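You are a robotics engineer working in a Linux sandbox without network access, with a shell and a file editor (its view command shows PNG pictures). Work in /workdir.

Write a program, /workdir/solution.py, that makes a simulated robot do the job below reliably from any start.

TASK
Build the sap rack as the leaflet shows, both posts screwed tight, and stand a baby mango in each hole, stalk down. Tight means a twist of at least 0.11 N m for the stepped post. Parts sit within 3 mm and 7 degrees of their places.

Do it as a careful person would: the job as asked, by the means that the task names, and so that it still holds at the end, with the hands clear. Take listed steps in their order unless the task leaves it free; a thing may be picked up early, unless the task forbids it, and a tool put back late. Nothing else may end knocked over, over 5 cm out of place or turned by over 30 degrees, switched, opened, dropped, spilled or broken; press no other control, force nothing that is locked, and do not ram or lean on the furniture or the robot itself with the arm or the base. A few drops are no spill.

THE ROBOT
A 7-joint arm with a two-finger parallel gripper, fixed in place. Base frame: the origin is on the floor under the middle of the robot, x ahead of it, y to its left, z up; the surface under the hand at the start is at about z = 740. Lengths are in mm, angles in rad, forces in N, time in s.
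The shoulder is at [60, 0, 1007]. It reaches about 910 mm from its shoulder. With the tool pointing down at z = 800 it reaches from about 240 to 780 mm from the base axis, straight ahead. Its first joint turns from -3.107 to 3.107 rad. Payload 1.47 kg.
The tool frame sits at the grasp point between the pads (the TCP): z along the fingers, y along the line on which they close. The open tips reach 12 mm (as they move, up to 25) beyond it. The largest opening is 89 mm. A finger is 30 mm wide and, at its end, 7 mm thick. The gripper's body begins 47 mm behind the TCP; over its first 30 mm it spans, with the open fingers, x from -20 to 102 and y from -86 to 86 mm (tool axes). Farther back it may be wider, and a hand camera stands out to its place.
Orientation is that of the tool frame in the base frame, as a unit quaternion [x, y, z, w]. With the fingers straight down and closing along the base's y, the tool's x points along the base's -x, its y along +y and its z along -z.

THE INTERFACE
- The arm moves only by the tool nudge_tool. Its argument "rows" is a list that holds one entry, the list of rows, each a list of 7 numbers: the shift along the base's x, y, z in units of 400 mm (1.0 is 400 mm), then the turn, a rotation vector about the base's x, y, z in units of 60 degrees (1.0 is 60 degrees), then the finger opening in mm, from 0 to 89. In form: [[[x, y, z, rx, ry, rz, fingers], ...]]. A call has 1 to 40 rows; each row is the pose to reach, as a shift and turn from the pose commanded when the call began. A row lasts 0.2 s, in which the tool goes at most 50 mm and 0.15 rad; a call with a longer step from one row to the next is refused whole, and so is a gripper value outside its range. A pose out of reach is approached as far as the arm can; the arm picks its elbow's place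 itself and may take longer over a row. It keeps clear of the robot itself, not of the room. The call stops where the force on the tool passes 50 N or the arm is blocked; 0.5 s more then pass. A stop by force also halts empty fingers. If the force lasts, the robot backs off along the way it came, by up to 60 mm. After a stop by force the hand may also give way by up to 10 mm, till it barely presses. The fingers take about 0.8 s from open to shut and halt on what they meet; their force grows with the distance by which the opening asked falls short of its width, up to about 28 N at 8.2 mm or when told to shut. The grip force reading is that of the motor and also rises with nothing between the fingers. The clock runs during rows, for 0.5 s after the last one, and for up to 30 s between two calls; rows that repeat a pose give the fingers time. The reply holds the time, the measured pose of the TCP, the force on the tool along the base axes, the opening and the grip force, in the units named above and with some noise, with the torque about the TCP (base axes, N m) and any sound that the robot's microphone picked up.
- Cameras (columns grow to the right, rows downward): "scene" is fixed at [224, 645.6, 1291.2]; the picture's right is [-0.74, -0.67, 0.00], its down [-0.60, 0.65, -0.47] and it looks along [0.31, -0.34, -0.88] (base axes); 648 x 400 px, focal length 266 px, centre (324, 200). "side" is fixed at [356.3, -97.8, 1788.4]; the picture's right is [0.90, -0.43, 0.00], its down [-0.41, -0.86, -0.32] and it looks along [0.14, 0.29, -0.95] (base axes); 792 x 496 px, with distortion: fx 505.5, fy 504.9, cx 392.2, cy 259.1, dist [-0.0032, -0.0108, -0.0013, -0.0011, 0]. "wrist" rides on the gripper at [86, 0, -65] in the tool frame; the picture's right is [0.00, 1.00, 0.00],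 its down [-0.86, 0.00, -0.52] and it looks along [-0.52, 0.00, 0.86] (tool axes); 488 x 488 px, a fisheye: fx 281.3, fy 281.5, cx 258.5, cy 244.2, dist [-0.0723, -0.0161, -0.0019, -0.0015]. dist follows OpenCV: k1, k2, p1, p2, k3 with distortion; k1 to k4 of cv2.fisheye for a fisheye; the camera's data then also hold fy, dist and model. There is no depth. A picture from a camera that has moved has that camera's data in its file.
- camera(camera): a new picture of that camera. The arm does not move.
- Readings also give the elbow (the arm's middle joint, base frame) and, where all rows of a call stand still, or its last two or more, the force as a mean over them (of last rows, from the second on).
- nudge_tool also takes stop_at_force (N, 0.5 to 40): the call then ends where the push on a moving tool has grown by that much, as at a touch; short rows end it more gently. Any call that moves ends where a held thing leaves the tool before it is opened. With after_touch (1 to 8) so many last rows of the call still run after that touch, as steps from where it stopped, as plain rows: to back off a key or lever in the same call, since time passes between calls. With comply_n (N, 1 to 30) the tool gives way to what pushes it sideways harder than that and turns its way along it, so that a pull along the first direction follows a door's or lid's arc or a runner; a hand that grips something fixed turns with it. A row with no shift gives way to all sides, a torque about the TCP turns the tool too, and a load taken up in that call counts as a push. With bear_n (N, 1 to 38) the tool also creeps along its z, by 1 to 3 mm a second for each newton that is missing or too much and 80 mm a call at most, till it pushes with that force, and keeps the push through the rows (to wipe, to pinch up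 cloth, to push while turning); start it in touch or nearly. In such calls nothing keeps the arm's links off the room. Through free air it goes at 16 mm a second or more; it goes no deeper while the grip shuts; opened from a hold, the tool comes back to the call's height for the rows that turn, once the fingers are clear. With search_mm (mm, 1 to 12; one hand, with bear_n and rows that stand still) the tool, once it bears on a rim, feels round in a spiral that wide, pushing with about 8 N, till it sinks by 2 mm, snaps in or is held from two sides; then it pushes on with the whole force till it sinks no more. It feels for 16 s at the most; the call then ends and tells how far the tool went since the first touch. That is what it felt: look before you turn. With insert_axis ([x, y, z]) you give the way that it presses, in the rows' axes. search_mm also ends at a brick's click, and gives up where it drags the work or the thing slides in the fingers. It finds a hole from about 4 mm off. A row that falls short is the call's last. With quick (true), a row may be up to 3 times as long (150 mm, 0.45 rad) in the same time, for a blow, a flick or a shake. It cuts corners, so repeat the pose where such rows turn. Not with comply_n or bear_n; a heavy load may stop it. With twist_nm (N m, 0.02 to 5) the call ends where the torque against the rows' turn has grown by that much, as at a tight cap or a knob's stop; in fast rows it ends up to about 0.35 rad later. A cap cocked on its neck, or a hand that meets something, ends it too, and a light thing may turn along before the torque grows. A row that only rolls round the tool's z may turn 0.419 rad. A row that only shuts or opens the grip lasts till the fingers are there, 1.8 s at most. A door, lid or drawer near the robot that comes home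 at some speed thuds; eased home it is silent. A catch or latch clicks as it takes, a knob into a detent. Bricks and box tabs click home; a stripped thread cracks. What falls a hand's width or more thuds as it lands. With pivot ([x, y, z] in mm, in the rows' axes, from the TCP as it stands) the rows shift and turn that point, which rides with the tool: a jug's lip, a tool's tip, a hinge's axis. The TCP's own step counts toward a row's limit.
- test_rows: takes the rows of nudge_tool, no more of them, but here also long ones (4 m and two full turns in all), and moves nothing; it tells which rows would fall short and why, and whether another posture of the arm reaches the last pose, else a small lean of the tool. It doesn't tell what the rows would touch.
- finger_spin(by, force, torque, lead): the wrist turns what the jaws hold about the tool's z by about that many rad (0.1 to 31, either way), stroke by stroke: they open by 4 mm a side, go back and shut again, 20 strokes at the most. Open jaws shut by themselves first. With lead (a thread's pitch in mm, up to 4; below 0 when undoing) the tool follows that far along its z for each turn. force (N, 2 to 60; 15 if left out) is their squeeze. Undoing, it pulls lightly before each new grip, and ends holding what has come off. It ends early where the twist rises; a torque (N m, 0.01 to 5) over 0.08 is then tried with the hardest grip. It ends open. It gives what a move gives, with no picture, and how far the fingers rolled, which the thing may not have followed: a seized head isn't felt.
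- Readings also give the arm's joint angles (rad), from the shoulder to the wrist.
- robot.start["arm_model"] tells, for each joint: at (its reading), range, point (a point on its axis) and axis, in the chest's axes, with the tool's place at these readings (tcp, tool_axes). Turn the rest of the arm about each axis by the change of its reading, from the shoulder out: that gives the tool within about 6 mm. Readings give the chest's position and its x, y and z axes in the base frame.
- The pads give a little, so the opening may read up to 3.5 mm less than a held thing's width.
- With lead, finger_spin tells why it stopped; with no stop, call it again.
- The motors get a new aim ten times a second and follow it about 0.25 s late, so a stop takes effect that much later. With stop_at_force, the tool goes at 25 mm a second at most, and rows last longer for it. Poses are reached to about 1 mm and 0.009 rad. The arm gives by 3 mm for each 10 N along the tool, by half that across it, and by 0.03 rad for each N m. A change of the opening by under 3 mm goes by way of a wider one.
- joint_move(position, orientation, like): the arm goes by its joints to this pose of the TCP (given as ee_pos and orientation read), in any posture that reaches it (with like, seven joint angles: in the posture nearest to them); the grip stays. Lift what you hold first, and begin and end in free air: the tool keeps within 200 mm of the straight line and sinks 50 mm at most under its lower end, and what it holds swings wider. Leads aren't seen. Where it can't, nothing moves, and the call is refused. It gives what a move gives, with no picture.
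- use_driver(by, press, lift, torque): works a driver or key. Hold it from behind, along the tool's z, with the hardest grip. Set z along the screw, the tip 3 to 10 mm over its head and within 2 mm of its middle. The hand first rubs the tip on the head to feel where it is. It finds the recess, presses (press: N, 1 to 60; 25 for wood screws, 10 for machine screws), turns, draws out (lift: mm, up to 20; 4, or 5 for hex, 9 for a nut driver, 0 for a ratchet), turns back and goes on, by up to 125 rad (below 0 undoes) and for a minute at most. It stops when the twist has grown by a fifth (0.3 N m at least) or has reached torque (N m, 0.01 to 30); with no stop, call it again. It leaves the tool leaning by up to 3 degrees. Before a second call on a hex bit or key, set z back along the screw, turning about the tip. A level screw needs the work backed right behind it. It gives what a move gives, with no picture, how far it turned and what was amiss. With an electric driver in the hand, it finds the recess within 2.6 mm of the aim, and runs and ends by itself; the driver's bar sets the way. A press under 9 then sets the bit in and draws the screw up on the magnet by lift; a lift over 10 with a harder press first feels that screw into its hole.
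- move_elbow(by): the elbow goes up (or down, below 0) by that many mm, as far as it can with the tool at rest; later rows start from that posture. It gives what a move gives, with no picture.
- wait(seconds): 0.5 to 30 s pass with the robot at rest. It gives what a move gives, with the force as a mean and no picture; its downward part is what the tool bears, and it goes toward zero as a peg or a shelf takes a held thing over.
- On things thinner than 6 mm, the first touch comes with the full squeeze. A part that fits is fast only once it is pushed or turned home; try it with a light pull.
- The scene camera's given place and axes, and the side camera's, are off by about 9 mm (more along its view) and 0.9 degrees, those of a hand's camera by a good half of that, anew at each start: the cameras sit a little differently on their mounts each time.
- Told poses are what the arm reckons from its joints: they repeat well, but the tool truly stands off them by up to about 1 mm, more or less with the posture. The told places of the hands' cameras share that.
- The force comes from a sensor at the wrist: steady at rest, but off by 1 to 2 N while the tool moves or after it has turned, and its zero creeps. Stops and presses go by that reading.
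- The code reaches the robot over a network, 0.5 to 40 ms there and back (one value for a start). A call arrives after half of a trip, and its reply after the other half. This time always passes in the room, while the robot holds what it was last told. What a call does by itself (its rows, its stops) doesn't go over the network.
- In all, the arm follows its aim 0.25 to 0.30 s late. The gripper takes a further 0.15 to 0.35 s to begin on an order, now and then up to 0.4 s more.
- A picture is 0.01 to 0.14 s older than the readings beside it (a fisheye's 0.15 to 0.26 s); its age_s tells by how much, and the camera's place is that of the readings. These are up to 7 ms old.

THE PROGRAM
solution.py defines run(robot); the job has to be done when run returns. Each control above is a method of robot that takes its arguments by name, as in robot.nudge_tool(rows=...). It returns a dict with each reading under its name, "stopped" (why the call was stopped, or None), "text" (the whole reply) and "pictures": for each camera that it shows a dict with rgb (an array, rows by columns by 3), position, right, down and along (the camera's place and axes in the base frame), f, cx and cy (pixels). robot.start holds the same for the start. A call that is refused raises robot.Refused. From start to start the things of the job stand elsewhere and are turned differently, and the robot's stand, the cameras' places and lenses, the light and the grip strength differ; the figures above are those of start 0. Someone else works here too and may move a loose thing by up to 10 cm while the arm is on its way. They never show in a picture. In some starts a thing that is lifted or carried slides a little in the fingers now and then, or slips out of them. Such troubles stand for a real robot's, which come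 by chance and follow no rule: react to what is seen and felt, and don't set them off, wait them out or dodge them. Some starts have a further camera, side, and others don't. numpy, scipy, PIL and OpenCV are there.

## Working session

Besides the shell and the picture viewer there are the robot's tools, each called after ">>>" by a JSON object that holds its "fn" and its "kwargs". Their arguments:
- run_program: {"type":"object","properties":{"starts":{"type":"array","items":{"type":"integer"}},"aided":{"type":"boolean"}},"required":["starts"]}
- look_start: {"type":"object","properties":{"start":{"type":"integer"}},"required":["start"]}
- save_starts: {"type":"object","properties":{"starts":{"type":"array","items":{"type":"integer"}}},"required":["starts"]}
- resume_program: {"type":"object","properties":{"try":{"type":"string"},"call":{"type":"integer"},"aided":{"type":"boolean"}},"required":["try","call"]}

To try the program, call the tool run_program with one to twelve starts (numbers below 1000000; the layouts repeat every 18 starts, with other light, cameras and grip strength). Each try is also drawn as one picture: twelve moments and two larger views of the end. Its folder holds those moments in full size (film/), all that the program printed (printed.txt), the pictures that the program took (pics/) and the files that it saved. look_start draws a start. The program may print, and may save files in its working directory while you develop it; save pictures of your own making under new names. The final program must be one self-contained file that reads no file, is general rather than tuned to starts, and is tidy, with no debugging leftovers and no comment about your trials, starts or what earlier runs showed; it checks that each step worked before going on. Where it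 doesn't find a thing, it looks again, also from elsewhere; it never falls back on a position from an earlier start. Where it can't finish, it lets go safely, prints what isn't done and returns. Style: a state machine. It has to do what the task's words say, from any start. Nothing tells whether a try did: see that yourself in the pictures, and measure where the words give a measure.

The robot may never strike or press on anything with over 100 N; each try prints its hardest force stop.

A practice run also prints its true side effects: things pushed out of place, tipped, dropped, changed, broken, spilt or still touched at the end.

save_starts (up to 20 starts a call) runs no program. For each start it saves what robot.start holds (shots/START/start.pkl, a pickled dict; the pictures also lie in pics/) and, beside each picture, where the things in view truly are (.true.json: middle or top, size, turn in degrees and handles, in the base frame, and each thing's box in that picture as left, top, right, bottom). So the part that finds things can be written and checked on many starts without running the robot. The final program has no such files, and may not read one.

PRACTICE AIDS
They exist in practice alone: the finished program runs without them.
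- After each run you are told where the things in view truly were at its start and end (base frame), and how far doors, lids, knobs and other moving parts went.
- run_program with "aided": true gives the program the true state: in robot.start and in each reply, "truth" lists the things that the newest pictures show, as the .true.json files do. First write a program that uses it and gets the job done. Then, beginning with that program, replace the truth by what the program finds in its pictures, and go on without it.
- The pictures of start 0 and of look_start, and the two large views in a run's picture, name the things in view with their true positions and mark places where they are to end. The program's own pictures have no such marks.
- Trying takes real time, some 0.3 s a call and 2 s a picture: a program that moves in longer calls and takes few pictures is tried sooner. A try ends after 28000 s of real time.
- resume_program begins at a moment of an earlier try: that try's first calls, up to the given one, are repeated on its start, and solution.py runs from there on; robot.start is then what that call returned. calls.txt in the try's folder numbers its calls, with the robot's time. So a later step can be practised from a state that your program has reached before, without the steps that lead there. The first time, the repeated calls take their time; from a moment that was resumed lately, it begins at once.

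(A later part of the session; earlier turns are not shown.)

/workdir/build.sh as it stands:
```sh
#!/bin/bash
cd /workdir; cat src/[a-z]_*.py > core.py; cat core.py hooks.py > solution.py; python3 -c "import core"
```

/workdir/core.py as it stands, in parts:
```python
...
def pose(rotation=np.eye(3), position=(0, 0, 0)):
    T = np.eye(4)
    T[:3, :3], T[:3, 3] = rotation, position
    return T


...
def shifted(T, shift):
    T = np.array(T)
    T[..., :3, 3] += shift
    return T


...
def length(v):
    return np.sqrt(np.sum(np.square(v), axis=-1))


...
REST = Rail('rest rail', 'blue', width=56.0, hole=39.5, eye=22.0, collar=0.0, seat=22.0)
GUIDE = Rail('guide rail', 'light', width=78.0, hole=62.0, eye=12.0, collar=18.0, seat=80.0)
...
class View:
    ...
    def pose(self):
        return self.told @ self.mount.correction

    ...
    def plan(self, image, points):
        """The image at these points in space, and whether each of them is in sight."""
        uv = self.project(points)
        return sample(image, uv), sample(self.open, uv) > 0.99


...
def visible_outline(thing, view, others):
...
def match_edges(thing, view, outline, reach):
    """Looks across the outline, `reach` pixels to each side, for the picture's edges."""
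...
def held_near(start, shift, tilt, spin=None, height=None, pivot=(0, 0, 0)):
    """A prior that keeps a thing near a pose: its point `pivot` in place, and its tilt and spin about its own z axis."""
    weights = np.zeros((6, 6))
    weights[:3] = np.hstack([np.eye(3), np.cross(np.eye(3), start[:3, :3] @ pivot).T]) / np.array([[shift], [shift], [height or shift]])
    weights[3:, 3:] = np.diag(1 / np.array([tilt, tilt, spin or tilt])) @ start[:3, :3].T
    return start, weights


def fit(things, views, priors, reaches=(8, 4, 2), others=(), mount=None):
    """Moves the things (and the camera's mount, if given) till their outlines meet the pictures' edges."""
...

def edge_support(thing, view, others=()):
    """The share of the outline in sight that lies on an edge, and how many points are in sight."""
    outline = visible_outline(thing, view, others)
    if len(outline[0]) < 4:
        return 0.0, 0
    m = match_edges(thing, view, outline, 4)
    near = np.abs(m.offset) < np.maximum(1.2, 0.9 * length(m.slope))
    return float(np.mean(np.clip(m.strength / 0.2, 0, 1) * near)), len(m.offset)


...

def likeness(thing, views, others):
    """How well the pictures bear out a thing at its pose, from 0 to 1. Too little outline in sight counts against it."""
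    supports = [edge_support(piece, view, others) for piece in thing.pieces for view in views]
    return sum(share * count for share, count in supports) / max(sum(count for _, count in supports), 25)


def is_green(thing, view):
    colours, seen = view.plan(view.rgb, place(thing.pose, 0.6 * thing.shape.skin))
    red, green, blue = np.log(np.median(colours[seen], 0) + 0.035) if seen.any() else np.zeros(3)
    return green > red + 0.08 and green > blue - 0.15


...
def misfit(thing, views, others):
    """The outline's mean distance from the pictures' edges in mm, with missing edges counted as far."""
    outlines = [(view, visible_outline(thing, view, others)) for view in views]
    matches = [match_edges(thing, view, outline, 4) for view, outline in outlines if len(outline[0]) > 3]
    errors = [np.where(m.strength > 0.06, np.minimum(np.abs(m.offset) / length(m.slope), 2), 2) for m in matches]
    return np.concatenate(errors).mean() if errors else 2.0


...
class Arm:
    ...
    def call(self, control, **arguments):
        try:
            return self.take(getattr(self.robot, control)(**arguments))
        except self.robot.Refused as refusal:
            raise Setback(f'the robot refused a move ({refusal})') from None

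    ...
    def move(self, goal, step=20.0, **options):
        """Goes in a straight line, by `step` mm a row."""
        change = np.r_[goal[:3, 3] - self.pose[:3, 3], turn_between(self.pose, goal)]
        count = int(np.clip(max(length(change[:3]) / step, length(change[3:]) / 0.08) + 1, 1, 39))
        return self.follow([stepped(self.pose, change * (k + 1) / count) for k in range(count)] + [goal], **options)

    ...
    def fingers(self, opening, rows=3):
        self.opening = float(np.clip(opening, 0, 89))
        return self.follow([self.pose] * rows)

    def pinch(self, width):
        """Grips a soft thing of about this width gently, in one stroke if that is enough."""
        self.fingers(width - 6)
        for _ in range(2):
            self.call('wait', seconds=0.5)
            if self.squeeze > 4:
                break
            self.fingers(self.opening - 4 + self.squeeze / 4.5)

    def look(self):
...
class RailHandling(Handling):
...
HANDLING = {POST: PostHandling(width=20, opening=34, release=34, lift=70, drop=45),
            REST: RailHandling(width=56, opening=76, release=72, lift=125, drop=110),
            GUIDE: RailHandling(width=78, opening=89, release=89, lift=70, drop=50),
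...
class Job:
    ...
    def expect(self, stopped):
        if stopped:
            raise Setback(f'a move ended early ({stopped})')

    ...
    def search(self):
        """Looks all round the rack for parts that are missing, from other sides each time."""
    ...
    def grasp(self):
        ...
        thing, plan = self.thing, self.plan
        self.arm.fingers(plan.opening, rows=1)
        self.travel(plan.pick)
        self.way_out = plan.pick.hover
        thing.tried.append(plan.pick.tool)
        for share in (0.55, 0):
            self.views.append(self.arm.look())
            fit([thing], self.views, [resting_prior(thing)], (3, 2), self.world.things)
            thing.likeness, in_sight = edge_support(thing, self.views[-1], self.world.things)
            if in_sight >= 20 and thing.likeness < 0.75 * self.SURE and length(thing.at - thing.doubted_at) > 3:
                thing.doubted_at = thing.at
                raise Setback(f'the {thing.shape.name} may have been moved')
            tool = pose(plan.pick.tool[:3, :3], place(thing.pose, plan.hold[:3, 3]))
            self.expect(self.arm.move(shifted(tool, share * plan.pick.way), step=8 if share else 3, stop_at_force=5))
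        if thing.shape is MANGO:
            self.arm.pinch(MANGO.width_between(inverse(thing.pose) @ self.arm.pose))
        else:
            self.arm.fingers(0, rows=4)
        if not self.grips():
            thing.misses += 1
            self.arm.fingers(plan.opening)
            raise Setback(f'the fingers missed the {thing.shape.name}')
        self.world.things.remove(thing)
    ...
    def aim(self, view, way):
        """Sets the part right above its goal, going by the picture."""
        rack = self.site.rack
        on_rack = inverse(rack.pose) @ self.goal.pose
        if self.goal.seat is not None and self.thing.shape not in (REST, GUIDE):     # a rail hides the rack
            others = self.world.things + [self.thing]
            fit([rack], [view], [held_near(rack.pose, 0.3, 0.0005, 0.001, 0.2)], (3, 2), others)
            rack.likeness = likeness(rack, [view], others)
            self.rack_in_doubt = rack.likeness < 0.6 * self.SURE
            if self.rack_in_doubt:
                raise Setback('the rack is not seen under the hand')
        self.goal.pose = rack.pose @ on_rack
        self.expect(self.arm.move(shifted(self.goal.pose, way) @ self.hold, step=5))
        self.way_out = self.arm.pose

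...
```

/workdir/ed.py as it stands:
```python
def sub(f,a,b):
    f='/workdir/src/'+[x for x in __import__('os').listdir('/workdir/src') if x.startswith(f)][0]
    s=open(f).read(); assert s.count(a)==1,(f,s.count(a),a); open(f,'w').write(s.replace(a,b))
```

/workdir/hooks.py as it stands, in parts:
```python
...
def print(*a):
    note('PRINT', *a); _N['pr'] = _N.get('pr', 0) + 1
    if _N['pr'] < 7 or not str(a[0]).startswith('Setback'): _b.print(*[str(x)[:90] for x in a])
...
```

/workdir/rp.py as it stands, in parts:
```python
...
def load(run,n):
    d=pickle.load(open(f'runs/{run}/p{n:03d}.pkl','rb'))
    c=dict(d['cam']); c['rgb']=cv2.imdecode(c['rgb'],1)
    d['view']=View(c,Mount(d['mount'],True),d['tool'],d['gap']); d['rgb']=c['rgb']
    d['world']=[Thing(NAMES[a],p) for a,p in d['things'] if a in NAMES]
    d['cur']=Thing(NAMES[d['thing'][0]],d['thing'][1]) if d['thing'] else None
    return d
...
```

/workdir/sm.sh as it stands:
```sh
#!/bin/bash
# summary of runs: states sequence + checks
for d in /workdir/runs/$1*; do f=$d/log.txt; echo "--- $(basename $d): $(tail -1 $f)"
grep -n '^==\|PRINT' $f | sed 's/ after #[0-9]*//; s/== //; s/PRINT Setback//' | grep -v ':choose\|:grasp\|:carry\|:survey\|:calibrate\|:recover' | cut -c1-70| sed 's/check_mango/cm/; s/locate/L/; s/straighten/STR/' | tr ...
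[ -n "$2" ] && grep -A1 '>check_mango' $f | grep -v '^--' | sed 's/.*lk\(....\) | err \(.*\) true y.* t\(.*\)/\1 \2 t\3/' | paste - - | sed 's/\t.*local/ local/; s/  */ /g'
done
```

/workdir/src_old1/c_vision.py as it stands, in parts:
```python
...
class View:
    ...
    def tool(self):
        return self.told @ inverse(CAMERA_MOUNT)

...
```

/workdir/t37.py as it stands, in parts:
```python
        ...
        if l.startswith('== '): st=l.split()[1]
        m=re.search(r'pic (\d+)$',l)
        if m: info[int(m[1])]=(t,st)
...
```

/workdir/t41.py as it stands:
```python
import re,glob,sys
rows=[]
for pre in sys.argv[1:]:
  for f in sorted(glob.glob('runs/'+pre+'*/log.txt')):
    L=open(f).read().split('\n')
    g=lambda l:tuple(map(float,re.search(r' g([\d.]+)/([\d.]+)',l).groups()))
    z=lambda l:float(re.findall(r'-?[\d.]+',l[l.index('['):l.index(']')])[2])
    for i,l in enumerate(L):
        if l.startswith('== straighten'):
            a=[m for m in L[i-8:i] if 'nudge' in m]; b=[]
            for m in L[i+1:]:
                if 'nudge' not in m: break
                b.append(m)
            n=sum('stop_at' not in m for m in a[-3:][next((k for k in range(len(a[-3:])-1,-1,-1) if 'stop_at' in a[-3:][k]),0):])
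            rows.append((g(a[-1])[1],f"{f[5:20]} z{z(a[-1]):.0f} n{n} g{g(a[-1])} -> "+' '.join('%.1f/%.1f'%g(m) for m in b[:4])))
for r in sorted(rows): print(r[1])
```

```bash
cd /workdir && cp -r src src_old4 && cat > e1.py <<'E'
from ed import sub
sub('e','''        self.fingers(width - 6)
        for _ in range(2):
            self.call('wait', seconds=0.5)
            if self.squeeze > 4:
                break
            self.fingers(self.opening - 4 + self.squeeze / 4.5)
''','''        opening = width - 6
        for _ in range(6):
            if abs(opening - self.opening) < 3.2:       # the fingers make a smaller change only with a jerk
                self.fingers(opening + 7)
            self.fingers(opening)
            self.call('wait', seconds=0.5)
            if self.squeeze > 6.3:
                break
            opening -= (9.3 - self.squeeze) / 2.3
''')
sub('g',"REST: RailHandling(width=56, opening=76, release=72,","REST: RailHandling(width=56, opening=68, release=68,")
sub('d','''def likeness(thing, views, others):
    """How well the pictures bear out a thing at its pose, from 0 to 1. Too little outline in sight counts against it."""
    supports = [edge_support(piece, view, others) for piece in thing.pieces for view in views]
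    return sum(share * count for share, count in supports) / max(sum(count for _, count in supports), 25)
''','''def likeness(thing, views, others):
    """How well the pictures bear out a thing at its pose, from 0 to 1. Too little outline in sight counts against it."""
    on_edges, in_sight = edge_support(thing, views, others)
    return on_edges / max(in_sight, 25)


def belied(thing, view, others):
    """Whether a picture shows that a thing is not at its pose. Too little outline in sight counts for it."""
    on_edges, in_sight = edge_support(thing, [view], others)
    return in_sight - on_edges > 0.6 * max(in_sight, 40)
''')
sub('c','''def edge_support(thing, view, others=()):
    """The share of the outline in sight that lies on an edge, and how many points are in sight."""
    outline = visible_outline(thing, view, others)
    if len(outline[0]) < 4:
        return 0.0, 0
    m = match_edges(thing, view, outline, 4)
    near = np.abs(m.offset) < np.maximum(1.2, 0.9 * length(m.slope))
    return float(np.mean(np.clip(m.strength / 0.2, 0, 1) * near)), len(m.offset)
''','''def matches_of(thing, views, others):
    outlines = [(piece, view, visible_outline(piece, view, others)) for piece in thing.pieces for view in views]
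    return [match_edges(piece, view, outline, 4) for piece, view, outline in outlines if len(outline[0]) > 3]


def edge_support(thing, views, others):
    """How many points of a thing's outline lie on the pictures' edges, and how many are in sight."""
    shares = [np.clip(m.strength / 0.2, 0, 1) * (np.abs(m.offset) < np.maximum(1.2, 0.9 * length(m.slope)))
              for m in matches_of(thing, views, others)]
    return sum(share.sum() for share in shares), sum(map(len, shares))
''')
sub('d','''    outlines = [(view, visible_outline(thing, view, others)) for view in views]
    matches = [match_edges(thing, view, outline, 4) for view, outline in outlines if len(outline[0]) > 3]
    errors = [np.where(m.strength > 0.06, np.minimum(np.abs(m.offset) / length(m.slope), 2), 2) for m in matches]
''','''    errors = [np.where(m.strength > 0.06, np.minimum(np.abs(m.offset) / length(m.slope), 2), 2) for m in matches_of(thing, views, others)]
''')
sub('h','''            thing.likeness, in_sight = edge_support(thing, self.views[-1], self.world.things)
            if in_sight >= 20 and thing.likeness < 0.75 * self.SURE and length(thing.at - thing.doubted_at) > 3:
''','''            if belied(thing, self.views[-1], self.world.things) and length(thing.at - thing.doubted_at) > 3:
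''')
sub('h','''            self.expect(self.arm.move(shifted(tool, share * plan.pick.way), step=8 if share else 3, stop_at_force=5))
''','''            stopped = self.arm.move(shifted(tool, share * plan.pick.way), step=8 if share else 3, stop_at_force=5)
            if length(self.arm.pose[:3, 3] - tool[:3, 3]) > 3:
                self.expect(stopped)
''')
sub('h','''        if self.goal.seat is not None and self.thing.shape not in (REST, GUIDE):     # a rail hides the rack
            others = self.world.things + [self.thing]
            fit([rack], [view], [held_near(rack.pose, 0.3, 0.0005, 0.001, 0.2)], (3, 2), others)
            rack.likeness = likeness(rack, [view], others)
            self.rack_in_doubt = rack.likeness < 0.6 * self.SURE
''','''        others = self.world.things + [self.thing]
        hidden = self.thing.shape in (REST, GUIDE) or edge_support(rack, [view], others)[1] < 40
        if self.goal.seat is not None and not hidden:
            fit([rack], [view], [held_near(rack.pose, 0.3, 0.0005, 0.001, 0.2)], (3, 2), others)
            self.rack_in_doubt = belied(rack, view, others)
''')
E
python3 e1.py && ./build.sh && grep -n 'edge_support\|matches_of' src/*
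cat > t43.py <<'E'
# belied margins at grasp and aim pictures
from rp import *
import glob,re
rows=[]
for f in sorted(glob.glob('runs/026*/log.txt')):
    run=f.split('/')[1]; st=None; L=open(f).read().split('\n')
    for i,l in enumerate(L):
        if l.startswith('=='): st=l.split()[1]
        m=re.search(r' pic (\d+)',l)
        if not m: continue
        n=int(m.group(1))
        if st=='grasp':
            d=load(run,n); t=min([w for w in d['world'] if w.shape is d['cur'].shape],key=lambda w:length(w.at-d['cur'].at))
            fit([t],[d['view']],[held_near(t.pose,0.5,0.01)],(3,2),d['world'])
            a,b=edge_support(t,[d['view']],d['world']); p0=t.pose
            t.pose=shifted(p0,[20,-15,0]); a2,b2=edge_support(t,[d['view']],d['world'])
            rows.append((t.shape.name,(b-a)/max(b,40),(b2-a2)/max(b2,40),b))
for nm in sorted(set(r[0] for r in rows)):
    R=np.array([r[1:] for r in rows if r[0]==nm]); print(nm,len(R),'true top',np.sort(R[:,0])[-6:].round(2).tolist(),'moved detected',np.mean(R[:,1]>0.6).round(2),'n',np.percentile(R[:,2],[0,10,50]))
E
python3 t43.py
```

```text
src/c_vision.py:193:def matches_of(thing, views, others):
src/c_vision.py:198:def edge_support(thing, views, others):
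src/c_vision.py:201:              for m in matches_of(thing, views, others)]
src/d_find.py:124:    on_edges, in_sight = edge_support(thing, views, others)
src/d_find.py:130:    on_edges, in_sight = edge_support(thing, [view], others)
src/d_find.py:161:    errors = [np.where(m.strength > 0.06, np.minimum(np.abs(m.offset) / length(m.slope), 2), 2) for m in matches_of(thing, views, others)]
src/h_job.py:340:        hidden = self.thing.shape in (REST, GUIDE) or edge_support(rack, [view], others)[1] < 40
baby mango 248 true top [0.27, 0.29, 0.29, 0.3, 0.3, 0.4] moved detected 1.0 n [ 59.  75. 130.]
guide rail 26 true top [0.02, 0.02, 0.02, 0.02, 0.02, 0.03] moved detected 1.0 n [ 86.   95.  106.5]
rest rail 30 true top [0.11, 0.12, 0.12, 0.14, 0.18, 0.18] moved detected 1.0 n [151.  174.9 196. ]
stepped post 75 true top [0.38, 0.45, 0.46, 0.48, 0.5, 0.53] moved detected 0.96 n [28.  58.4 62. ]
```

```bash
cd /workdir && cat > t44.py <<'E'
# aided: measured vs true offsets of mangoes at check_mango
from rp import *
import glob,re,sys
rows=[]
for pre in sys.argv[1:]:
  for f in sorted(glob.glob(f'runs/{pre}*/log.txt')):
    run=f.split('/')[1]; L=open(f).read().split('\n'); n=0
    for i,l in enumerate(L):
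        m=re.search(r' pic (\d+)',l)
        if m: n=int(m.group(1))
        if '>check_mango' in l and 'true' in l:
            T=pickle.load(open(f'runs/{run}/p{n:03d}.pkl','rb'))['truth']
            v=lambda s:np.array(list(map(float,s.split())))
            B=re.findall(r'\[([^\]]*)\]',l); c=v(B[0]); err=v(B[1]); tilt=float(re.search(r' t(\d+)',l).group(1)); e=float(re.search(r' e(-?[\d.]+)',l).group(1))
            loc=v(re.findall(r'local \[([^\]]*)\]',L[i+1])[0]); k=round(loc[0]/76)
            g=[t for t in T if t['name']=='rest rail']
            if not g: continue
            y=np.radians(-45 if abs(g[0]['yaw']%90-45)<10 else -90); ry=float(re.search(r' y(-?[\d.]+)',L[i+1]).group(1)); y=np.radians(ry)
            seat=np.array(g[0]['centre'][:2])+k*76*np.array([np.cos(y),np.sin(y)])
            rows.append((np.hypot(loc[0]-76*k,loc[1]),length((c-err)[:2]-seat),90-abs(e),tilt))
R=np.array(rows); R=R[R[:,0]<15]
for lo,hi in ((0,1),(1,1.5),(1.5,2),(2,2.3),(2.3,3),(3,4),(4,15)):
    S=R[(R[:,0]>=lo)&(R[:,0]<hi)]
    if len(S): print(lo,hi,len(S),'true off',np.percentile(S[:,1],[10,50,90,100]),'lean',np.percentile(S[:,2],[10,50,90]),'true tilt',np.percentile(S[:,3],[10,50,90,100]))
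E
python3 t44.py 024 025
```

```text
0 1 42 true off [0.4 1.1 1.8 2.2] lean [3.2 4.6 6. ] true tilt [89. 90. 92. 93.]
1 1.5 30 true off [0.4 1.1 1.7 2.3] lean [3.1 4.7 5.9] true tilt [89.  91.  92.1 93. ]
1.5 2 23 true off [1.  1.6 2.1 2.2] lean [2.7 4.3 7. ] true tilt [88. 90. 93. 94.]
2 2.3 10 true off [1.4 1.6 2.3 3.2] lean [2.5 4.1 5.4] true tilt [86.9 91.5 93.  93. ]
2.3 3 18 true off [1.5 2.2 2.9 3. ] lean [1.5 5.4 7.5] true tilt [89.1 93.  94.  95. ]
3 4 12 true off [2.5 3.4 3.7 4.4] lean [2.4 5.3 6.9] true tilt [88.2 95.  95.9 96. ]
4 15 17 true off [4.4 6.1 7.3 7.5] lean [ 5.8 10.7 13.5] true tilt [76.6 79.  92.4 97. ]
```

```bash
cd /workdir; python3 -c "
import random
print([18*random.randrange(100,55000)+l for l in (1,7,9,11,15,17,8,6,4,13,1,9)])"
```

```text
[191269, 941533, 774441, 834437, 320757, 185615, 363860, 548178, 972382, 785713, 653131, 593739]
```

>>> {"fn": "run_program", "kwargs": {"starts": [191269,941533,774441,834437,320757,185615,363860,548178,972382,785713,653131,593739]}}

```text
start 191269: the program ran to its end; ended at 1031 s after 568 calls; force stops 0; side effects: none; picture: runs/027_start191269/film.png
truly, at the start (base frame, mm): rest rail middle [428.0, 131.0, 765.0], turned -45.0 degrees; guide rail middle [601.0, 304.0, 765.0], turned -45.0 degrees; baby mango middle [353.0, 534.0, 771.0], turned -37.0 degrees; baby mango middle [233.0, 484.0, 771.0], turned 50.0 degrees; baby mango middle [201.0, 361.0, 771.0], turned 127.0 degrees; baby mango middle [824.0, 50.0, 771.0], turned 140.0 degrees; baby mango middle [686.0, -96.0, 771.0], turned -57.0 degrees; stepped post middle [322.0, 150.0, 799.0], turned -154.0 degrees; stepped post middle [576.0, -95.0, 799.0], turned -177.0 degrees
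truly, at the end (base frame, mm): rest rail middle [510.0, 212.0, 783.0], turned -45.0 degrees; guide rail middle [509.0, 211.0, 841.0], turned -45.0 degrees; baby mango middle [510.0, 211.0, 820.0], turned -4.0 degrees; baby mango middle [565.0, 159.0, 821.0], turned -55.0 degrees; baby mango middle [617.0, 104.0, 821.0], turned -44.0 degrees; baby mango middle [401.0, 319.0, 820.0], turned -42.0 degrees; baby mango middle [457.0, 266.0, 821.0], turned -30.0 degrees; stepped post middle [362.0, 359.0, 803.0], turned -137.0 degrees; stepped post middle [657.0, 65.0, 803.0], turned -158.0 degrees; drip tray middle [509.0, 212.0, 756.0], turned -45.0 degrees; sap rack board middle [509.0, 212.0, 749.0], turned -45.0 degrees; sap rack leaflet middle [768.0, 388.0, 873.0], turned -41.0 degrees
The sap rack is built and filled.

start 941533: the program ran to its end; ended at 1087 s after 628 calls; force stops 0; side effects: none; picture: runs/027_start941533/film.png
truly, at the start (base frame, mm): rest rail middle [428.0, 202.0, 765.0], turned -45.0 degrees; guide rail middle [601.0, 375.0, 765.0], turned -45.0 degrees; baby mango middle [353.0, 604.0, 771.0], turned -37.0 degrees; baby mango middle [233.0, 555.0, 771.0], turned 50.0 degrees; baby mango middle [201.0, 432.0, 771.0], turned 127.0 degrees; baby mango middle [824.0, 121.0, 771.0], turned 140.0 degrees; baby mango middle [686.0, -25.0, 771.0], turned -57.0 degrees; stepped post middle [279.0, 458.0, 799.0], turned 45.0 degrees; stepped post middle [735.0, 28.0, 799.0], turned 25.0 degrees; drip tray middle [509.0, 283.0, 756.0], turned -45.0 degrees; sap rack board middle [509.0, 283.0, 749.0], turned -45.0 degrees
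truly, at the end (base frame, mm): rest rail middle [507.0, 283.0, 783.0], turned -45.0 degrees; guide rail middle [508.0, 282.0, 841.0], turned -45.0 degrees; baby mango middle [560.0, 228.0, 820.0], turned -6.0 degrees; baby mango middle [507.0, 282.0, 820.0], turned 2.0 degrees; baby mango middle [399.0, 389.0, 820.0], turned -46.0 degrees; baby mango middle [614.0, 174.0, 821.0], turned -15.0 degrees; baby mango middle [453.0, 337.0, 820.0], turned -62.0 degrees; stepped post middle [360.0, 429.0, 803.0], turned 33.0 degrees; stepped post middle [655.0, 136.0, 803.0], turned 26.0 degrees; drip tray middle [507.0, 282.0, 756.0], turned -45.0 degrees; sap rack board middle [509.0, 283.0, 749.0], turned -45.0 degrees; sap rack leaflet middle [788.0, 485.0, 873.0], turned -52.0 degrees
Setback: the rack is not seen under the hand.
The sap rack is built and filled.

start 774441: the program ran to its end; ended at 1027 s after 578 calls; force stops 0; side effects: none; picture: runs/027_start774441/film.png
truly, at the start (base frame, mm): rest rail middle [227.0, 278.0, 765.0], turned 140.0 degrees; guide rail middle [424.0, 481.0, 765.0], turned -45.0 degrees; baby mango middle [176.0, 710.0, 771.0], turned -37.0 degrees; baby mango middle [57.0, 661.0, 771.0], turned 50.0 degrees; baby mango middle [24.0, 538.0, 771.0], turned 127.0 degrees; baby mango middle [647.0, 227.0, 771.0], turned 140.0 degrees; baby mango middle [510.0, 81.0, 771.0], turned -57.0 degrees; stepped post middle [121.0, 786.0, 799.0], turned 72.0 degrees; stepped post middle [614.0, 163.0, 799.0], turned -88.0 degrees; drip tray middle [332.0, 389.0, 756.0], turned -45.0 degrees; sap rack board middle [332.0, 389.0, 749.0], turned -45.0 degrees
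truly, at the end (base frame, mm): rest rail middle [331.0, 389.0, 783.0], turned -45.0 degrees; guide rail middle [332.0, 389.0, 841.0], turned -45.0 degrees; baby mango middle [440.0, 282.0, 820.0], turned -65.0 degrees; baby mango middle [332.0, 389.0, 820.0], turned -89.0 degrees; baby mango middle [277.0, 442.0, 820.0], turned -53.0 degrees; baby mango middle [384.0, 335.0, 820.0], turned 83.0 degrees; baby mango middle [223.0, 496.0, 821.0], turned -41.0 degrees; stepped post middle [184.0, 536.0, 803.0], turned 35.0 degrees; stepped post middle [478.0, 242.0, 803.0], turned -67.0 degrees; drip tray middle [331.0, 389.0, 756.0], turned -45.0 degrees; sap rack board middle [332.0, 389.0, 749.0], turned -45.0 degrees; sap rack leaflet middle [494.0, 692.0, 873.0], turned -50.0 degrees
The sap rack is built and filled.

start 834437: the program ran to its end; ended at 996 s after 560 calls; force stops 0; side effects: none; picture: runs/027_start834437/film.png
truly, at the start (base frame, mm): rest rail middle [345.0, -60.0, 765.0], turned -90.0 degrees; guide rail middle [590.0, -60.0, 765.0], turned -90.0 degrees; baby mango middle [666.0, 328.0, 765.0], turned -42.0 degrees; baby mango middle [457.0, 327.0, 771.0], turned 5.0 degrees; baby mango middle [348.0, 263.0, 771.0], turned 82.0 degrees; baby mango middle [667.0, -372.0, 763.0], turned -113.0 degrees; baby mango middle [368.0, -403.0, 771.0], turned -102.0 degrees; stepped post middle [469.0, 261.0, 799.0], turned -152.0 degrees; stepped post middle [403.0, -506.0, 799.0], turned 49.0 degrees; drip tray middle [460.0, -60.0, 756.0], turned -90.0 degrees; folded orange t-shirt middle [694.0, 557.0, 769.0], turned -89.0 degrees
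truly, at the end (base frame, mm): rest rail middle [460.0, -61.0, 783.0], turned -90.0 degrees; guide rail middle [459.0, -61.0, 841.0], turned -90.0 degrees; baby mango middle [460.0, 14.0, 820.0], turned 118.0 degrees; baby mango middle [460.0, -62.0, 820.0], turned 113.0 degrees; baby mango middle [459.0, -212.0, 820.0], turned 126.0 degrees; baby mango middle [458.0, 91.0, 821.0], turned 61.0 degrees; baby mango middle [460.0, -139.0, 820.0], turned 105.0 degrees; stepped post middle [460.0, 147.0, 803.0], turned -149.0 degrees; stepped post middle [460.0, -269.0, 803.0], turned 81.0 degrees; drip tray middle [460.0, -61.0, 756.0], turned -90.0 degrees; sap rack board middle [460.0, -60.0, 749.0], turned -90.0 degrees; sap rack leaflet middle [785.0, -24.0, 873.0], turned -95.0 degrees
Setback: the baby mango slipped out.
Setback: the baby mango slipped out.
The sap rack is built and filled.

start 320757: the program ran to its end; ended at 910 s after 487 calls; force stops 0; side effects: none; picture: runs/027_start320757/film.png
truly, at the start (base frame, mm): rest rail middle [345.0, -60.0, 765.0], turned -90.0 degrees; guide rail middle [590.0, -60.0, 765.0], turned -90.0 degrees; baby mango middle [577.0, 278.0, 771.0], turned -82.0 degrees; baby mango middle [457.0, 327.0, 771.0], turned 5.0 degrees; baby mango middle [348.0, 263.0, 771.0], turned 82.0 degrees; baby mango middle [568.0, -398.0, 771.0], turned 95.0 degrees; baby mango middle [368.0, -403.0, 771.0], turned -102.0 degrees; stepped post middle [286.0, 151.0, 799.0], turned 5.0 degrees; stepped post middle [482.0, -479.0, 799.0], turned -50.0 degrees; drip tray middle [460.0, -60.0, 756.0], turned -90.0 degrees; sap rack board middle [460.0, -60.0, 749.0], turned -90.0 degrees; sap rack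 leaflet middle [782.0, 19.0, 873.0], turned -96.0 degrees
truly, at the end (base frame, mm): rest rail middle [458.0, -61.0, 783.0], turned -90.0 degrees; guide rail middle [458.0, -61.0, 841.0], turned -90.0 degrees; baby mango middle [458.0, -62.0, 820.0], turned 72.0 degrees; baby mango middle [457.0, -137.0, 820.0], turned -42.0 degrees; baby mango middle [457.0, 91.0, 820.0], turned -81.0 degrees; baby mango middle [458.0, -214.0, 821.0], turned -89.0 degrees; baby mango middle [460.0, 15.0, 820.0], turned 96.0 degrees; stepped post middle [458.0, 147.0, 803.0], turned -62.0 degrees; stepped post middle [458.0, -269.0, 803.0], turned -33.0 degrees; drip tray middle [458.0, -61.0, 756.0], turned -90.0 degrees; sap rack board middle [460.0, -60.0, 749.0], turned -90.0 degrees; sap rack leaflet middle [782.0, 19.0, 873.0], turned -96.0 degrees
The sap rack is built and filled.

start 185615: the program ran to its end; ended at 925 s after 513 calls; force stops 0; side effects: none; picture: runs/027_start185615/film.png
truly, at the start (base frame, mm): rest rail middle [395.0, -60.0, 765.0], turned -90.0 degrees; guide rail middle [640.0, -60.0, 765.0], turned -90.0 degrees; baby mango middle [718.0, 298.0, 766.0], turned -6.0 degrees; baby mango middle [507.0, 327.0, 771.0], turned 5.0 degrees; baby mango middle [398.0, 263.0, 771.0], turned 82.0 degrees; baby mango middle [719.0, -358.0, 765.0], turned -29.0 degrees; baby mango middle [417.0, -403.0, 771.0], turned -102.0 degrees; stepped post middle [617.0, 271.0, 799.0], turned -53.0 degrees; stepped post middle [581.0, -494.0, 799.0], turned -144.0 degrees; drip tray middle [510.0, -60.0, 756.0], turned -90.0 degrees; sap rack board middle [510.0, -60.0, 749.0], turned -90.0 degrees; sap rack leaflet middle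 [813.0, 32.0, 873.0], turned -93.0 degrees
truly, at the end (base frame, mm): rest rail middle [511.0, -60.0, 783.0], turned -90.0 degrees; guide rail middle [511.0, -60.0, 841.0], turned -90.0 degrees; baby mango middle [510.0, -134.0, 820.0], turned 140.0 degrees; baby mango middle [510.0, -60.0, 820.0], turned -68.0 degrees; baby mango middle [511.0, 93.0, 820.0], turned -103.0 degrees; baby mango middle [511.0, -212.0, 820.0], turned -83.0 degrees; baby mango middle [512.0, 15.0, 820.0], turned 91.0 degrees; stepped post middle [511.0, 147.0, 803.0], turned -52.0 degrees; stepped post middle [510.0, -269.0, 803.0], turned -175.0 degrees; drip tray middle [511.0, -61.0, 756.0], turned -90.0 degrees; sap rack board middle [510.0, -60.0, 749.0], turned -90.0 degrees; sap rack leaflet middle [813.0, 32.0, 873.0], turned -93.0 degrees
The sap rack is built and filled.

start 363860: the program ran to its end; ended at 1143 s after 654 calls; force stops 0; side effects: none; picture: runs/027_start363860/film.png
truly, at the start (base frame, mm): rest rail middle [356.0, -178.0, 765.0], turned -88.0 degrees; guide rail middle [590.0, -160.0, 765.0], turned -90.0 degrees; baby mango middle [674.0, 203.0, 764.0], turned -40.0 degrees; baby mango middle [457.0, 227.0, 771.0], turned 5.0 degrees; baby mango middle [347.0, 163.0, 771.0], turned 82.0 degrees; baby mango middle [568.0, -498.0, 771.0], turned 95.0 degrees; baby mango middle [368.0, -503.0, 771.0], turned -102.0 degrees; stepped post middle [404.0, 378.0, 753.0], turned 174.0 degrees; stepped post middle [540.0, -596.0, 799.0], turned 129.0 degrees; drip tray middle [460.0, -160.0, 756.0], turned -90.0 degrees; sap rack board middle [460.0, -160.0, 749.0], turned -90.0 degrees; sap rack leaflet middle [791.0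, -220.0, 873.0], turned -81.0 degrees
truly, at the end (base frame, mm): rest rail middle [459.0, -159.0, 783.0], turned -90.0 degrees; guide rail middle [459.0, -159.0, 841.0], turned -90.0 degrees; baby mango middle [458.0, -83.0, 820.0], turned 97.0 degrees; baby mango middle [459.0, -159.0, 821.0], turned 91.0 degrees; baby mango middle [459.0, -236.0, 820.0], turned -49.0 degrees; baby mango middle [460.0, -8.0, 820.0], turned 95.0 degrees; baby mango middle [459.0, -313.0, 820.0], turned -23.0 degrees; stepped post middle [459.0, 48.0, 803.0], turned -31.0 degrees; stepped post middle [459.0, -368.0, 803.0], turned 100.0 degrees; drip tray middle [459.0, -160.0, 756.0], turned -90.0 degrees; sap rack board middle [460.0, -160.0, 749.0], turned -90.0 degrees; sap rack leaflet middle [791.0, -220.0, 873.0], turned -81.0 degrees
Setback: a move ended early (stopped in row 24: the force on the tool changed by as much a
The sap rack is built and filled.

start 548178: the program ran to its end; ended at 1111 s after 620 calls; force stops 0; side effects: none; picture: runs/027_start548178/film.png
truly, at the start (base frame, mm): rest rail middle [428.0, 272.0, 765.0], turned -45.0 degrees; guide rail middle [601.0, 446.0, 765.0], turned -45.0 degrees; baby mango middle [401.0, 762.0, 764.0], turned -13.0 degrees; baby mango middle [233.0, 625.0, 771.0], turned 50.0 degrees; baby mango middle [201.0, 502.0, 771.0], turned 127.0 degrees; baby mango middle [881.0, 282.0, 765.0], turned 54.0 degrees; baby mango middle [686.0, 46.0, 771.0], turned -57.0 degrees; stepped post middle [130.0, 573.0, 799.0], turned -163.0 degrees; stepped post middle [593.0, 35.0, 799.0], turned -45.0 degrees; drip tray middle [509.0, 354.0, 756.0], turned -45.0 degrees
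truly, at the end (base frame, mm): rest rail middle [508.0, 354.0, 783.0], turned -45.0 degrees; guide rail middle [508.0, 354.0, 841.0], turned -45.0 degrees; baby mango middle [616.0, 246.0, 821.0], turned -37.0 degrees; baby mango middle [455.0, 405.0, 820.0], turned 23.0 degrees; baby mango middle [401.0, 460.0, 821.0], turned -27.0 degrees; baby mango middle [562.0, 300.0, 821.0], turned -46.0 degrees; baby mango middle [507.0, 354.0, 820.0], turned -16.0 degrees; stepped post middle [361.0, 500.0, 803.0], turned 179.0 degrees; stepped post middle [655.0, 206.0, 803.0], turned -30.0 degrees; drip tray middle [508.0, 353.0, 756.0], turned -45.0 degrees; sap rack board middle [509.0, 354.0, 749.0], turned -45.0 degrees; sap rack leaflet middle [740.0, 575.0, 873.0], turned -39.0 degrees
The sap rack is built and filled.

start 972382: the program ran to its end; ended at 1185 s after 693 calls; force stops 0; side effects: none; picture: runs/027_start972382/film.png
truly, at the start (base frame, mm): rest rail middle [291.0, -165.0, 760.0], turned 91.0 degrees; guide rail middle [590.0, -160.0, 765.0], turned -90.0 degrees; baby mango middle [577.0, 178.0, 771.0], turned -82.0 degrees; baby mango middle [457.0, 227.0, 771.0], turned 5.0 degrees; baby mango middle [347.0, 163.0, 771.0], turned 82.0 degrees; baby mango middle [568.0, -498.0, 771.0], turned 95.0 degrees; baby mango middle [368.0, -503.0, 771.0], turned -102.0 degrees; stepped post middle [732.0, 190.0, 753.0], turned 115.0 degrees; stepped post middle [343.0, -598.0, 799.0], turned -157.0 degrees; drip tray middle [460.0, -160.0, 756.0], turned -90.0 degrees; sap rack board middle [460.0, -160.0, 749.0], turned -90.0 degrees
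truly, at the end (base frame, mm): rest rail middle [458.0, -160.0, 783.0], turned -90.0 degrees; guide rail middle [458.0, -160.0, 841.0], turned -90.0 degrees; baby mango middle [460.0, -160.0, 821.0], turned 96.0 degrees; baby mango middle [459.0, -312.0, 820.0], turned -112.0 degrees; baby mango middle [460.0, -235.0, 820.0], turned -101.0 degrees; baby mango middle [458.0, -6.0, 820.0], turned 43.0 degrees; baby mango middle [458.0, -83.0, 821.0], turned 81.0 degrees; stepped post middle [458.0, 48.0, 803.0], turned -76.0 degrees; stepped post middle [459.0, -368.0, 803.0], turned -125.0 degrees; drip tray middle [459.0, -160.0, 756.0], turned -90.0 degrees; sap rack board middle [460.0, -160.0, 749.0], turned -90.0 degrees; sap rack leaflet middle [777.0, -159.0, 873.0], turned -95.0 degrees
The sap rack is built and filled.

start 785713: the program ran to its end; ended at 1012 s after 584 calls; force stops 0; side effects: none; picture: runs/027_start785713/film.png
truly, at the start (base frame, mm): rest rail middle [357.0, 272.0, 765.0], turned -45.0 degrees; guide rail middle [530.0, 445.0, 765.0], turned -45.0 degrees; baby mango middle [282.0, 675.0, 771.0], turned -37.0 degrees; baby mango middle [163.0, 625.0, 771.0], turned 50.0 degrees; baby mango middle [131.0, 502.0, 771.0], turned 127.0 degrees; baby mango middle [754.0, 191.0, 771.0], turned 140.0 degrees; baby mango middle [616.0, 46.0, 771.0], turned -57.0 degrees; stepped post middle [471.0, 778.0, 791.0], turned -113.0 degrees; stepped post middle [694.0, 81.0, 799.0], turned 146.0 degrees; drip tray middle [438.0, 354.0, 756.0], turned -45.0 degrees; sap rack board middle [438.0, 354.0, 749.0], turned -45.0 degrees
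truly, at the end (base frame, mm): rest rail middle [440.0, 353.0, 783.0], turned -45.0 degrees; guide rail middle [440.0, 353.0, 841.0], turned -45.0 degrees; baby mango middle [495.0, 298.0, 820.0], turned -24.0 degrees; baby mango middle [440.0, 353.0, 821.0], turned -31.0 degrees; baby mango middle [333.0, 460.0, 820.0], turned -62.0 degrees; baby mango middle [548.0, 244.0, 821.0], turned -65.0 degrees; baby mango middle [387.0, 408.0, 820.0], turned -79.0 degrees; stepped post middle [293.0, 500.0, 803.0], turned -126.0 degrees; stepped post middle [587.0, 205.0, 803.0], turned 161.0 degrees; drip tray middle [440.0, 353.0, 756.0], turned -45.0 degrees; sap rack board middle [438.0, 354.0, 749.0], turned -45.0 degrees; sap rack leaflet middle [695.0, 581.0, 873.0], turned -40.0 degrees
Setback: the baby mango slipped out.
The sap rack is built and filled.

start 653131: the program ran to its end; ended at 923 s after 507 calls; force stops 0; side effects: none; picture: runs/027_start653131/film.png
truly, at the start (base frame, mm): rest rail middle [428.0, 131.0, 765.0], turned -45.0 degrees; guide rail middle [601.0, 304.0, 765.0], turned -45.0 degrees; baby mango middle [353.0, 534.0, 771.0], turned -37.0 degrees; baby mango middle [233.0, 484.0, 771.0], turned 50.0 degrees; baby mango middle [201.0, 361.0, 771.0], turned 127.0 degrees; baby mango middle [824.0, 50.0, 771.0], turned 140.0 degrees; baby mango middle [686.0, -96.0, 771.0], turned -57.0 degrees; stepped post middle [322.0, 150.0, 799.0], turned -154.0 degrees; stepped post middle [576.0, -95.0, 799.0], turned -177.0 degrees; drip tray middle [509.0, 212.0, 756.0], turned -45.0 degrees; sap rack board middle [509.0, 212.0, 749.0], turned -45.0 degrees; sap rack leaflet middle [768.0, 388.0, 873.0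], turned -41.0 degrees
truly, at the end (base frame, mm): rest rail middle [509.0, 212.0, 783.0], turned -45.0 degrees; guide rail middle [509.0, 213.0, 841.0], turned -45.0 degrees; baby mango middle [511.0, 211.0, 821.0], turned -50.0 degrees; baby mango middle [563.0, 157.0, 821.0], turned -36.0 degrees; baby mango middle [617.0, 104.0, 820.0], turned -52.0 degrees; baby mango middle [401.0, 318.0, 821.0], turned -44.0 degrees; baby mango middle [456.0, 264.0, 820.0], turned -61.0 degrees; stepped post middle [362.0, 359.0, 803.0], turned -137.0 degrees; stepped post middle [656.0, 66.0, 803.0], turned -160.0 degrees; drip tray middle [509.0, 212.0, 756.0], turned -45.0 degrees; sap rack board middle [509.0, 212.0, 749.0], turned -45.0 degrees; sap rack leaflet middle [768.0, 388.0, 873.0], turned -41.0 degrees
The sap rack is built and filled.

start 593739: the program ran to its end; ended at 1053 s after 591 calls; force stops 0; side effects: none; picture: runs/027_start593739/film.png
truly, at the start (base frame, mm): rest rail middle [227.0, 278.0, 765.0], turned 140.0 degrees; guide rail middle [424.0, 481.0, 765.0], turned -45.0 degrees; baby mango middle [176.0, 710.0, 771.0], turned -37.0 degrees; baby mango middle [57.0, 661.0, 771.0], turned 50.0 degrees; baby mango middle [24.0, 538.0, 771.0], turned 127.0 degrees; baby mango middle [647.0, 227.0, 771.0], turned 140.0 degrees; baby mango middle [510.0, 81.0, 771.0], turned -57.0 degrees; stepped post middle [121.0, 786.0, 799.0], turned 72.0 degrees; stepped post middle [614.0, 163.0, 799.0], turned -88.0 degrees; drip tray middle [332.0, 389.0, 756.0], turned -45.0 degrees; sap rack board middle [332.0, 389.0, 749.0], turned -45.0 degrees
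truly, at the end (base frame, mm): rest rail middle [333.0, 389.0, 783.0], turned -45.0 degrees; guide rail middle [333.0, 389.0, 841.0], turned -45.0 degrees; baby mango middle [441.0, 281.0, 820.0], turned -26.0 degrees; baby mango middle [334.0, 388.0, 820.0], turned -99.0 degrees; baby mango middle [279.0, 443.0, 820.0], turned -65.0 degrees; baby mango middle [387.0, 336.0, 820.0], turned 121.0 degrees; baby mango middle [226.0, 496.0, 821.0], turned -51.0 degrees; stepped post middle [185.0, 536.0, 803.0], turned 60.0 degrees; stepped post middle [479.0, 241.0, 803.0], turned -69.0 degrees; drip tray middle [332.0, 389.0, 756.0], turned -45.0 degrees; sap rack board middle [332.0, 389.0, 749.0], turned -45.0 degrees; sap rack leaflet middle [494.0, 692.0, 873.0], turned -50.0 degrees
The sap rack is built and filled.
```

```bash
cd /workdir; ./sm.sh 027 | cut -c1-900; python3 t41.py 027 | head -14
```

```text
--- 027_start185615: END 513 calls 107 pics 0 setbacks cpu 103
31:map_out 47:L 76:screw 84:tighten 91:check 100:L 129:set_down 135:L 164:screw 173:tighten 179:check 188:L 217:slip_on 224:check 233:L 263:slip_on 269:check 278:L 312:stand 318:cm 328:L 359:stand 365:cm 384:STR 392:cm 401:L 436:stand 442:cm 451:L 489:stand 495:cm 512:STR 520:cm 529:L 563:stand 569:cm 578:inspect 579:cm 588:inspect 589:cm 598:inspect 599:cm 608:inspect 609:cm 618:inspect 620:PRINT The sap rack is built and filled. 
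--- 027_start191269: END 568 calls 112 pics 0 setbacks cpu 106
28:map_out 44:L 73:screw 81:tighten 88:check 97:L 126:screw 134:tighten 141:check 150:L 179:slip_on 186:check 195:L 225:slip_on 231:check 240:L 271:stand 277:cm 287:L 320:stand 326:cm 345:STR 353:cm 362:L 393:stand 399:cm 417:STR 425:cm 434:L 467:stand 473:cm 492:STR 500:cm 509:L 544:set_down 550:L 586:stand 592:cm 612:STR 620:cm 629:inspect 630:cm 639:inspect 640:cm 649:inspect 650:cm 659:inspect 660:cm 669:inspect 671:PRINT The sap rack is built and filled. 
--- 027_start320757: END 487 calls 98 pics 0 setbacks cpu 94
34:map_out 50:L 79:screw 92:tighten 98:check 107:L 136:screw 144:tighten 151:check 160:L 189:slip_on 195:check 204:L 234:slip_on 240:check 249:L 281:stand 287:cm 297:L 332:stand 338:cm 357:STR 365:cm 374:L 404:stand 410:cm 419:L 451:stand 457:cm 467:L 499:stand 505:cm 525:STR 533:cm 542:inspect 543:cm 552:inspect 553:cm 562:inspect 563:cm 572:inspect 573:cm 582:inspect 584:PRINT The sap rack is built and filled. 
--- 027_start363860: END 654 calls 132 pics 1 setbacks cpu 128
29:map_out 45:L 78:set_down 84:L 113:screw 121:tighten 127:check 136:L 167:set_down 173:L 202:screw 219:tighten 226:check 235:L 251:: a move ended early (stopped in row 24: the force on the tool cha 255:L 284:slip_on 291:check 300:L 330:slip_on 336:check 345:L 377:stand 383:cm 401:STR 409:cm 418:L 450:stand 456:cm 465:L 495:stand 501:cm 510:L 540:stand 546:cm 563:STR 571:cm 580:L 617:set_down 623:L 654:stand 660:cm 669:inspect 670:cm 679:inspect 680:cm 699:STR 707:cm 716:inspect 717:cm 726:inspect 727:cm 736:inspect 737:cm 754:STR 762:cm 771:inspect 772:cm 781:inspect 783:PRINT The sap rack is built and filled. 
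--- 027_start548178: END 620 calls 120 pics 0 setbacks cpu 130
29:map_out 45:L 74:screw 87:tighten 94:check 103:L 136:screw 149:tighten 156:check 166:L 195:slip_on 201:check 210:L 241:slip_on 247:check 256:L 288:stand 294:cm 314:STR 322:cm 331:L 367:stand 373:cm 384:L 419:stand 425:cm 435:L 459:haul 465:L 504:stand 510:cm 527:STR 535:cm 544:L 570:haul 576:L 611:stand 617:cm 634:STR 642:cm 651:inspect 652:cm 661:inspect 662:cm 671:inspect 672:cm 689:STR 697:cm 706:inspect 707:cm 716:inspect 717:cm 726:inspect 728:PRINT The sap rack is built and filled. 
--- 027_start593739: END 591 calls 116 pics 0 setbacks cpu 119
31:map_out 47:L 80:screw 93:tighten 100:check 109:L 138:set_down 144:L 173:screw 181:tighten 188:check 197:L 233:slip_on 239:check 248:L 278:slip_on 284:check 293:L 327:stand 333:cm 351:STR 359:cm 368:L 401:stand 407:cm 417:L 450:stand 456:cm 465:L 496:stand 502:cm 511:L 548:set_down 554:L 589:stand 595:cm 612:STR 620:cm 629:inspect 630:cm 639:inspect 640:cm 649:inspect 650:cm 659:inspect 660:cm 677:STR 685:cm 694:inspect 695:cm 704:inspect 706:PRINT The sap rack is built and filled. 
--- 027_start653131: END 507 calls 104 pics 0 setbacks cpu 96
29:map_out 45:L 74:screw 82:tighten 89:check 98:L 127:screw 136:tighten 143:check 152:L 181:slip_on 187:check 196:L 226:slip_on 232:check 241:L 274:stand 280:cm 290:L 323:stand 329:cm 338:L 372:stand 378:cm 387:L 426:stand 432:cm 441:L 476:set_down 482:L 514:stand 520:cm 530:inspect 531:cm 550:STR 558:cm 567:inspect 568:cm 577:inspect 578:cm 587:inspect 588:cm 597:inspect 598:cm 607:inspect 609:PRINT The sap rack is built and filled. 
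--- 027_start774441: END 578 calls 112 pics 0 setbacks cpu 108
31:map_out 47:L 80:screw 93:tighten 100:check 109:L 140:set_down 146:L 181:screw 194:tighten 201:check 210:L 246:slip_on 252:check 261:L 291:slip_on 297:check 306:L 340:stand 346:cm 366:STR 374:cm 383:L 416:stand 422:cm 432:L 469:stand 475:cm 484:L 515:stand 521:cm 540:STR 548:cm 557:L 590:set_down 596:L 631:stand 637:cm 646:inspect 647:cm 656:inspect 657:cm 666:inspect 667:cm 676:inspect 677:cm 686:inspect 688:PRINT The sap rack is built and filled. 
--- 027_start785713: END 584 calls 116 pics 1 setbacks cpu 102
31:map_out 47:L 76:screw 89:tighten 96:check 105:L 139:set_down 145:L 175:screw 184:tighten 190:check 199:L 228:slip_on 234:check 243:L 273:slip_on 279:check 288:L 322:stand 328:cm 348:STR 356:cm 365:L 400:stand 406:cm 415:L 449:stand 455:cm 465:L 495:stand 501:cm 522:STR 530:cm 549:STR 553:: the baby mango slipped out. 557:find_dropped 580:cm 589:L 619:stand 625:cm 645:STR 653:cm 662:inspect 663:cm 672:inspect 673:cm 682:inspect 683:cm 692:inspect 693:cm 702:inspect 704:PRINT The sap rack is built and filled. 
--- 027_start834437: END 560 calls 118 pics 2 setbacks cpu 111
30:map_out 46:L 75:screw 84:tighten 91:check 100:L 129:screw 137:tighten 143:check 152:L 181:slip_on 187:check 196:L 226:slip_on 232:check 241:L 271:stand 277:cm 286:L 316:stand 322:cm 331:L 361:stand 367:cm 386:STR 394:cm 403:L 433:stand 439:cm 456:STR 464:cm 473:L 504:stand 510:cm 527:STR 532:: the baby mango slipped out. 536:find_dropped 558:cm 568:inspect 569:cm 578:inspect 579:cm 588:inspect 589:cm 608:STR 612:: the baby mango slipped out. 616:find_dropped 638:cm 647:inspect 648:cm 665:STR 673:cm 682:inspect 683:cm 692:inspect 694:PRINT The sap rack is built and filled. 
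--- 027_start941533: END 628 calls 124 pics 1 setbacks cpu 115
29:map_out 45:L 74:screw 82:tighten 88:check 97:L 126:screw 134:tighten 141:check 150:L 179:slip_on 185:check 194:L 224:slip_on 230:check 239:L 273:stand 279:cm 297:STR 305:cm 324:STR 332:cm 341:L 376:stand 382:cm 399:STR 407:cm 416:L 450:stand 456:cm 466:L 495:: the rack is not seen under the hand. 497:put_back 504:find_rack 515:L 549:stand 555:cm 565:L 599:set_down 605:L 641:stand 647:cm 656:inspect 657:cm 666:inspect 667:cm 676:inspect 677:cm 686:inspect 687:cm 708:STR 716:cm 730:inspect 731:cm 742:inspect 744:PRINT The sap rack is built and filled. 
--- 027_start972382: END 693 calls 137 pics 0 setbacks cpu 120
29:map_out 45:L 79:screw 88:tighten 95:check 104:L 136:set_down 142:L 172:set_down 178:L 207:screw 220:tighten 227:check 236:L 272:slip_on 278:check 287:L 317:slip_on 323:check 332:L 364:stand 370:cm 388:STR 396:cm 405:L 441:stand 447:cm 456:L 487:stand 493:cm 510:STR 518:cm 527:L 557:stand 563:cm 582:STR 590:cm 599:L 631:set_down 637:L 668:stand 674:cm 693:STR 701:cm 710:inspect 711:cm 728:STR 736:cm 745:inspect 746:cm 755:inspect 756:cm 773:STR 781:cm 790:inspect 791:cm 800:inspect 801:cm 810:inspect 811:cm 820:inspect 822:PRINT The sap rack is built and filled. 
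027_start834437 z861 n1 g(45.6, 5.6) -> 45.2/5.5 44.4/4.1 44.0/0.7
027_start972382 z861 n1 g(44.8, 6.1) -> 44.8/6.9 44.8/6.9 44.8/6.6 44.8/6.6
027_start972382 z861 n1 g(46.0, 6.1) -> 46.0/6.3 46.0/6.5 46.0/6.0 46.0/5.8
027_start593739 z863 n1 g(44.5, 6.2) -> 44.5/5.8 44.5/5.9 44.5/6.5 44.5/5.8
027_start593739 z863 n1 g(44.8, 6.4) -> 44.8/6.9 44.8/6.8 44.8/6.7 44.8/7.2
027_start972382 z864 n1 g(42.8, 6.4) -> 42.8/6.5 42.8/6.7 42.8/6.9 42.8/6.5
027_start363860 z862 n1 g(43.6, 6.6) -> 43.6/6.7 43.6/6.3 43.6/7.0 43.6/5.6
027_start185615 z861 n1 g(46.1, 6.7) -> 45.5/6.3 45.2/5.1 45.2/4.9 44.7/5.5
027_start941533 z860 n1 g(44.8, 6.8) -> 44.5/6.8 44.5/6.4 44.5/7.1 44.5/6.6
027_start834437 z869 n1 g(41.2, 6.9) -> 41.2/6.8 41.2/6.2 41.2/6.7 41.2/6.1
027_start548178 z861 n1 g(44.8, 7.0) -> 44.8/7.5 44.8/7.8 44.8/7.4 44.8/7.6
027_start941533 z860 n1 g(45.2, 7.0) -> 45.2/6.9 45.2/7.2 45.2/7.1 45.2/7.3
027_start191269 z862 n3 g(44.5, 7.1) -> 44.5/7.6 44.5/7.2 44.5/7.6 44.5/7.4
027_start593739 z861 n1 g(46.0, 7.2) -> 45.6/7.0 45.6/6.9 45.6/6.9 45.6/7.1
```

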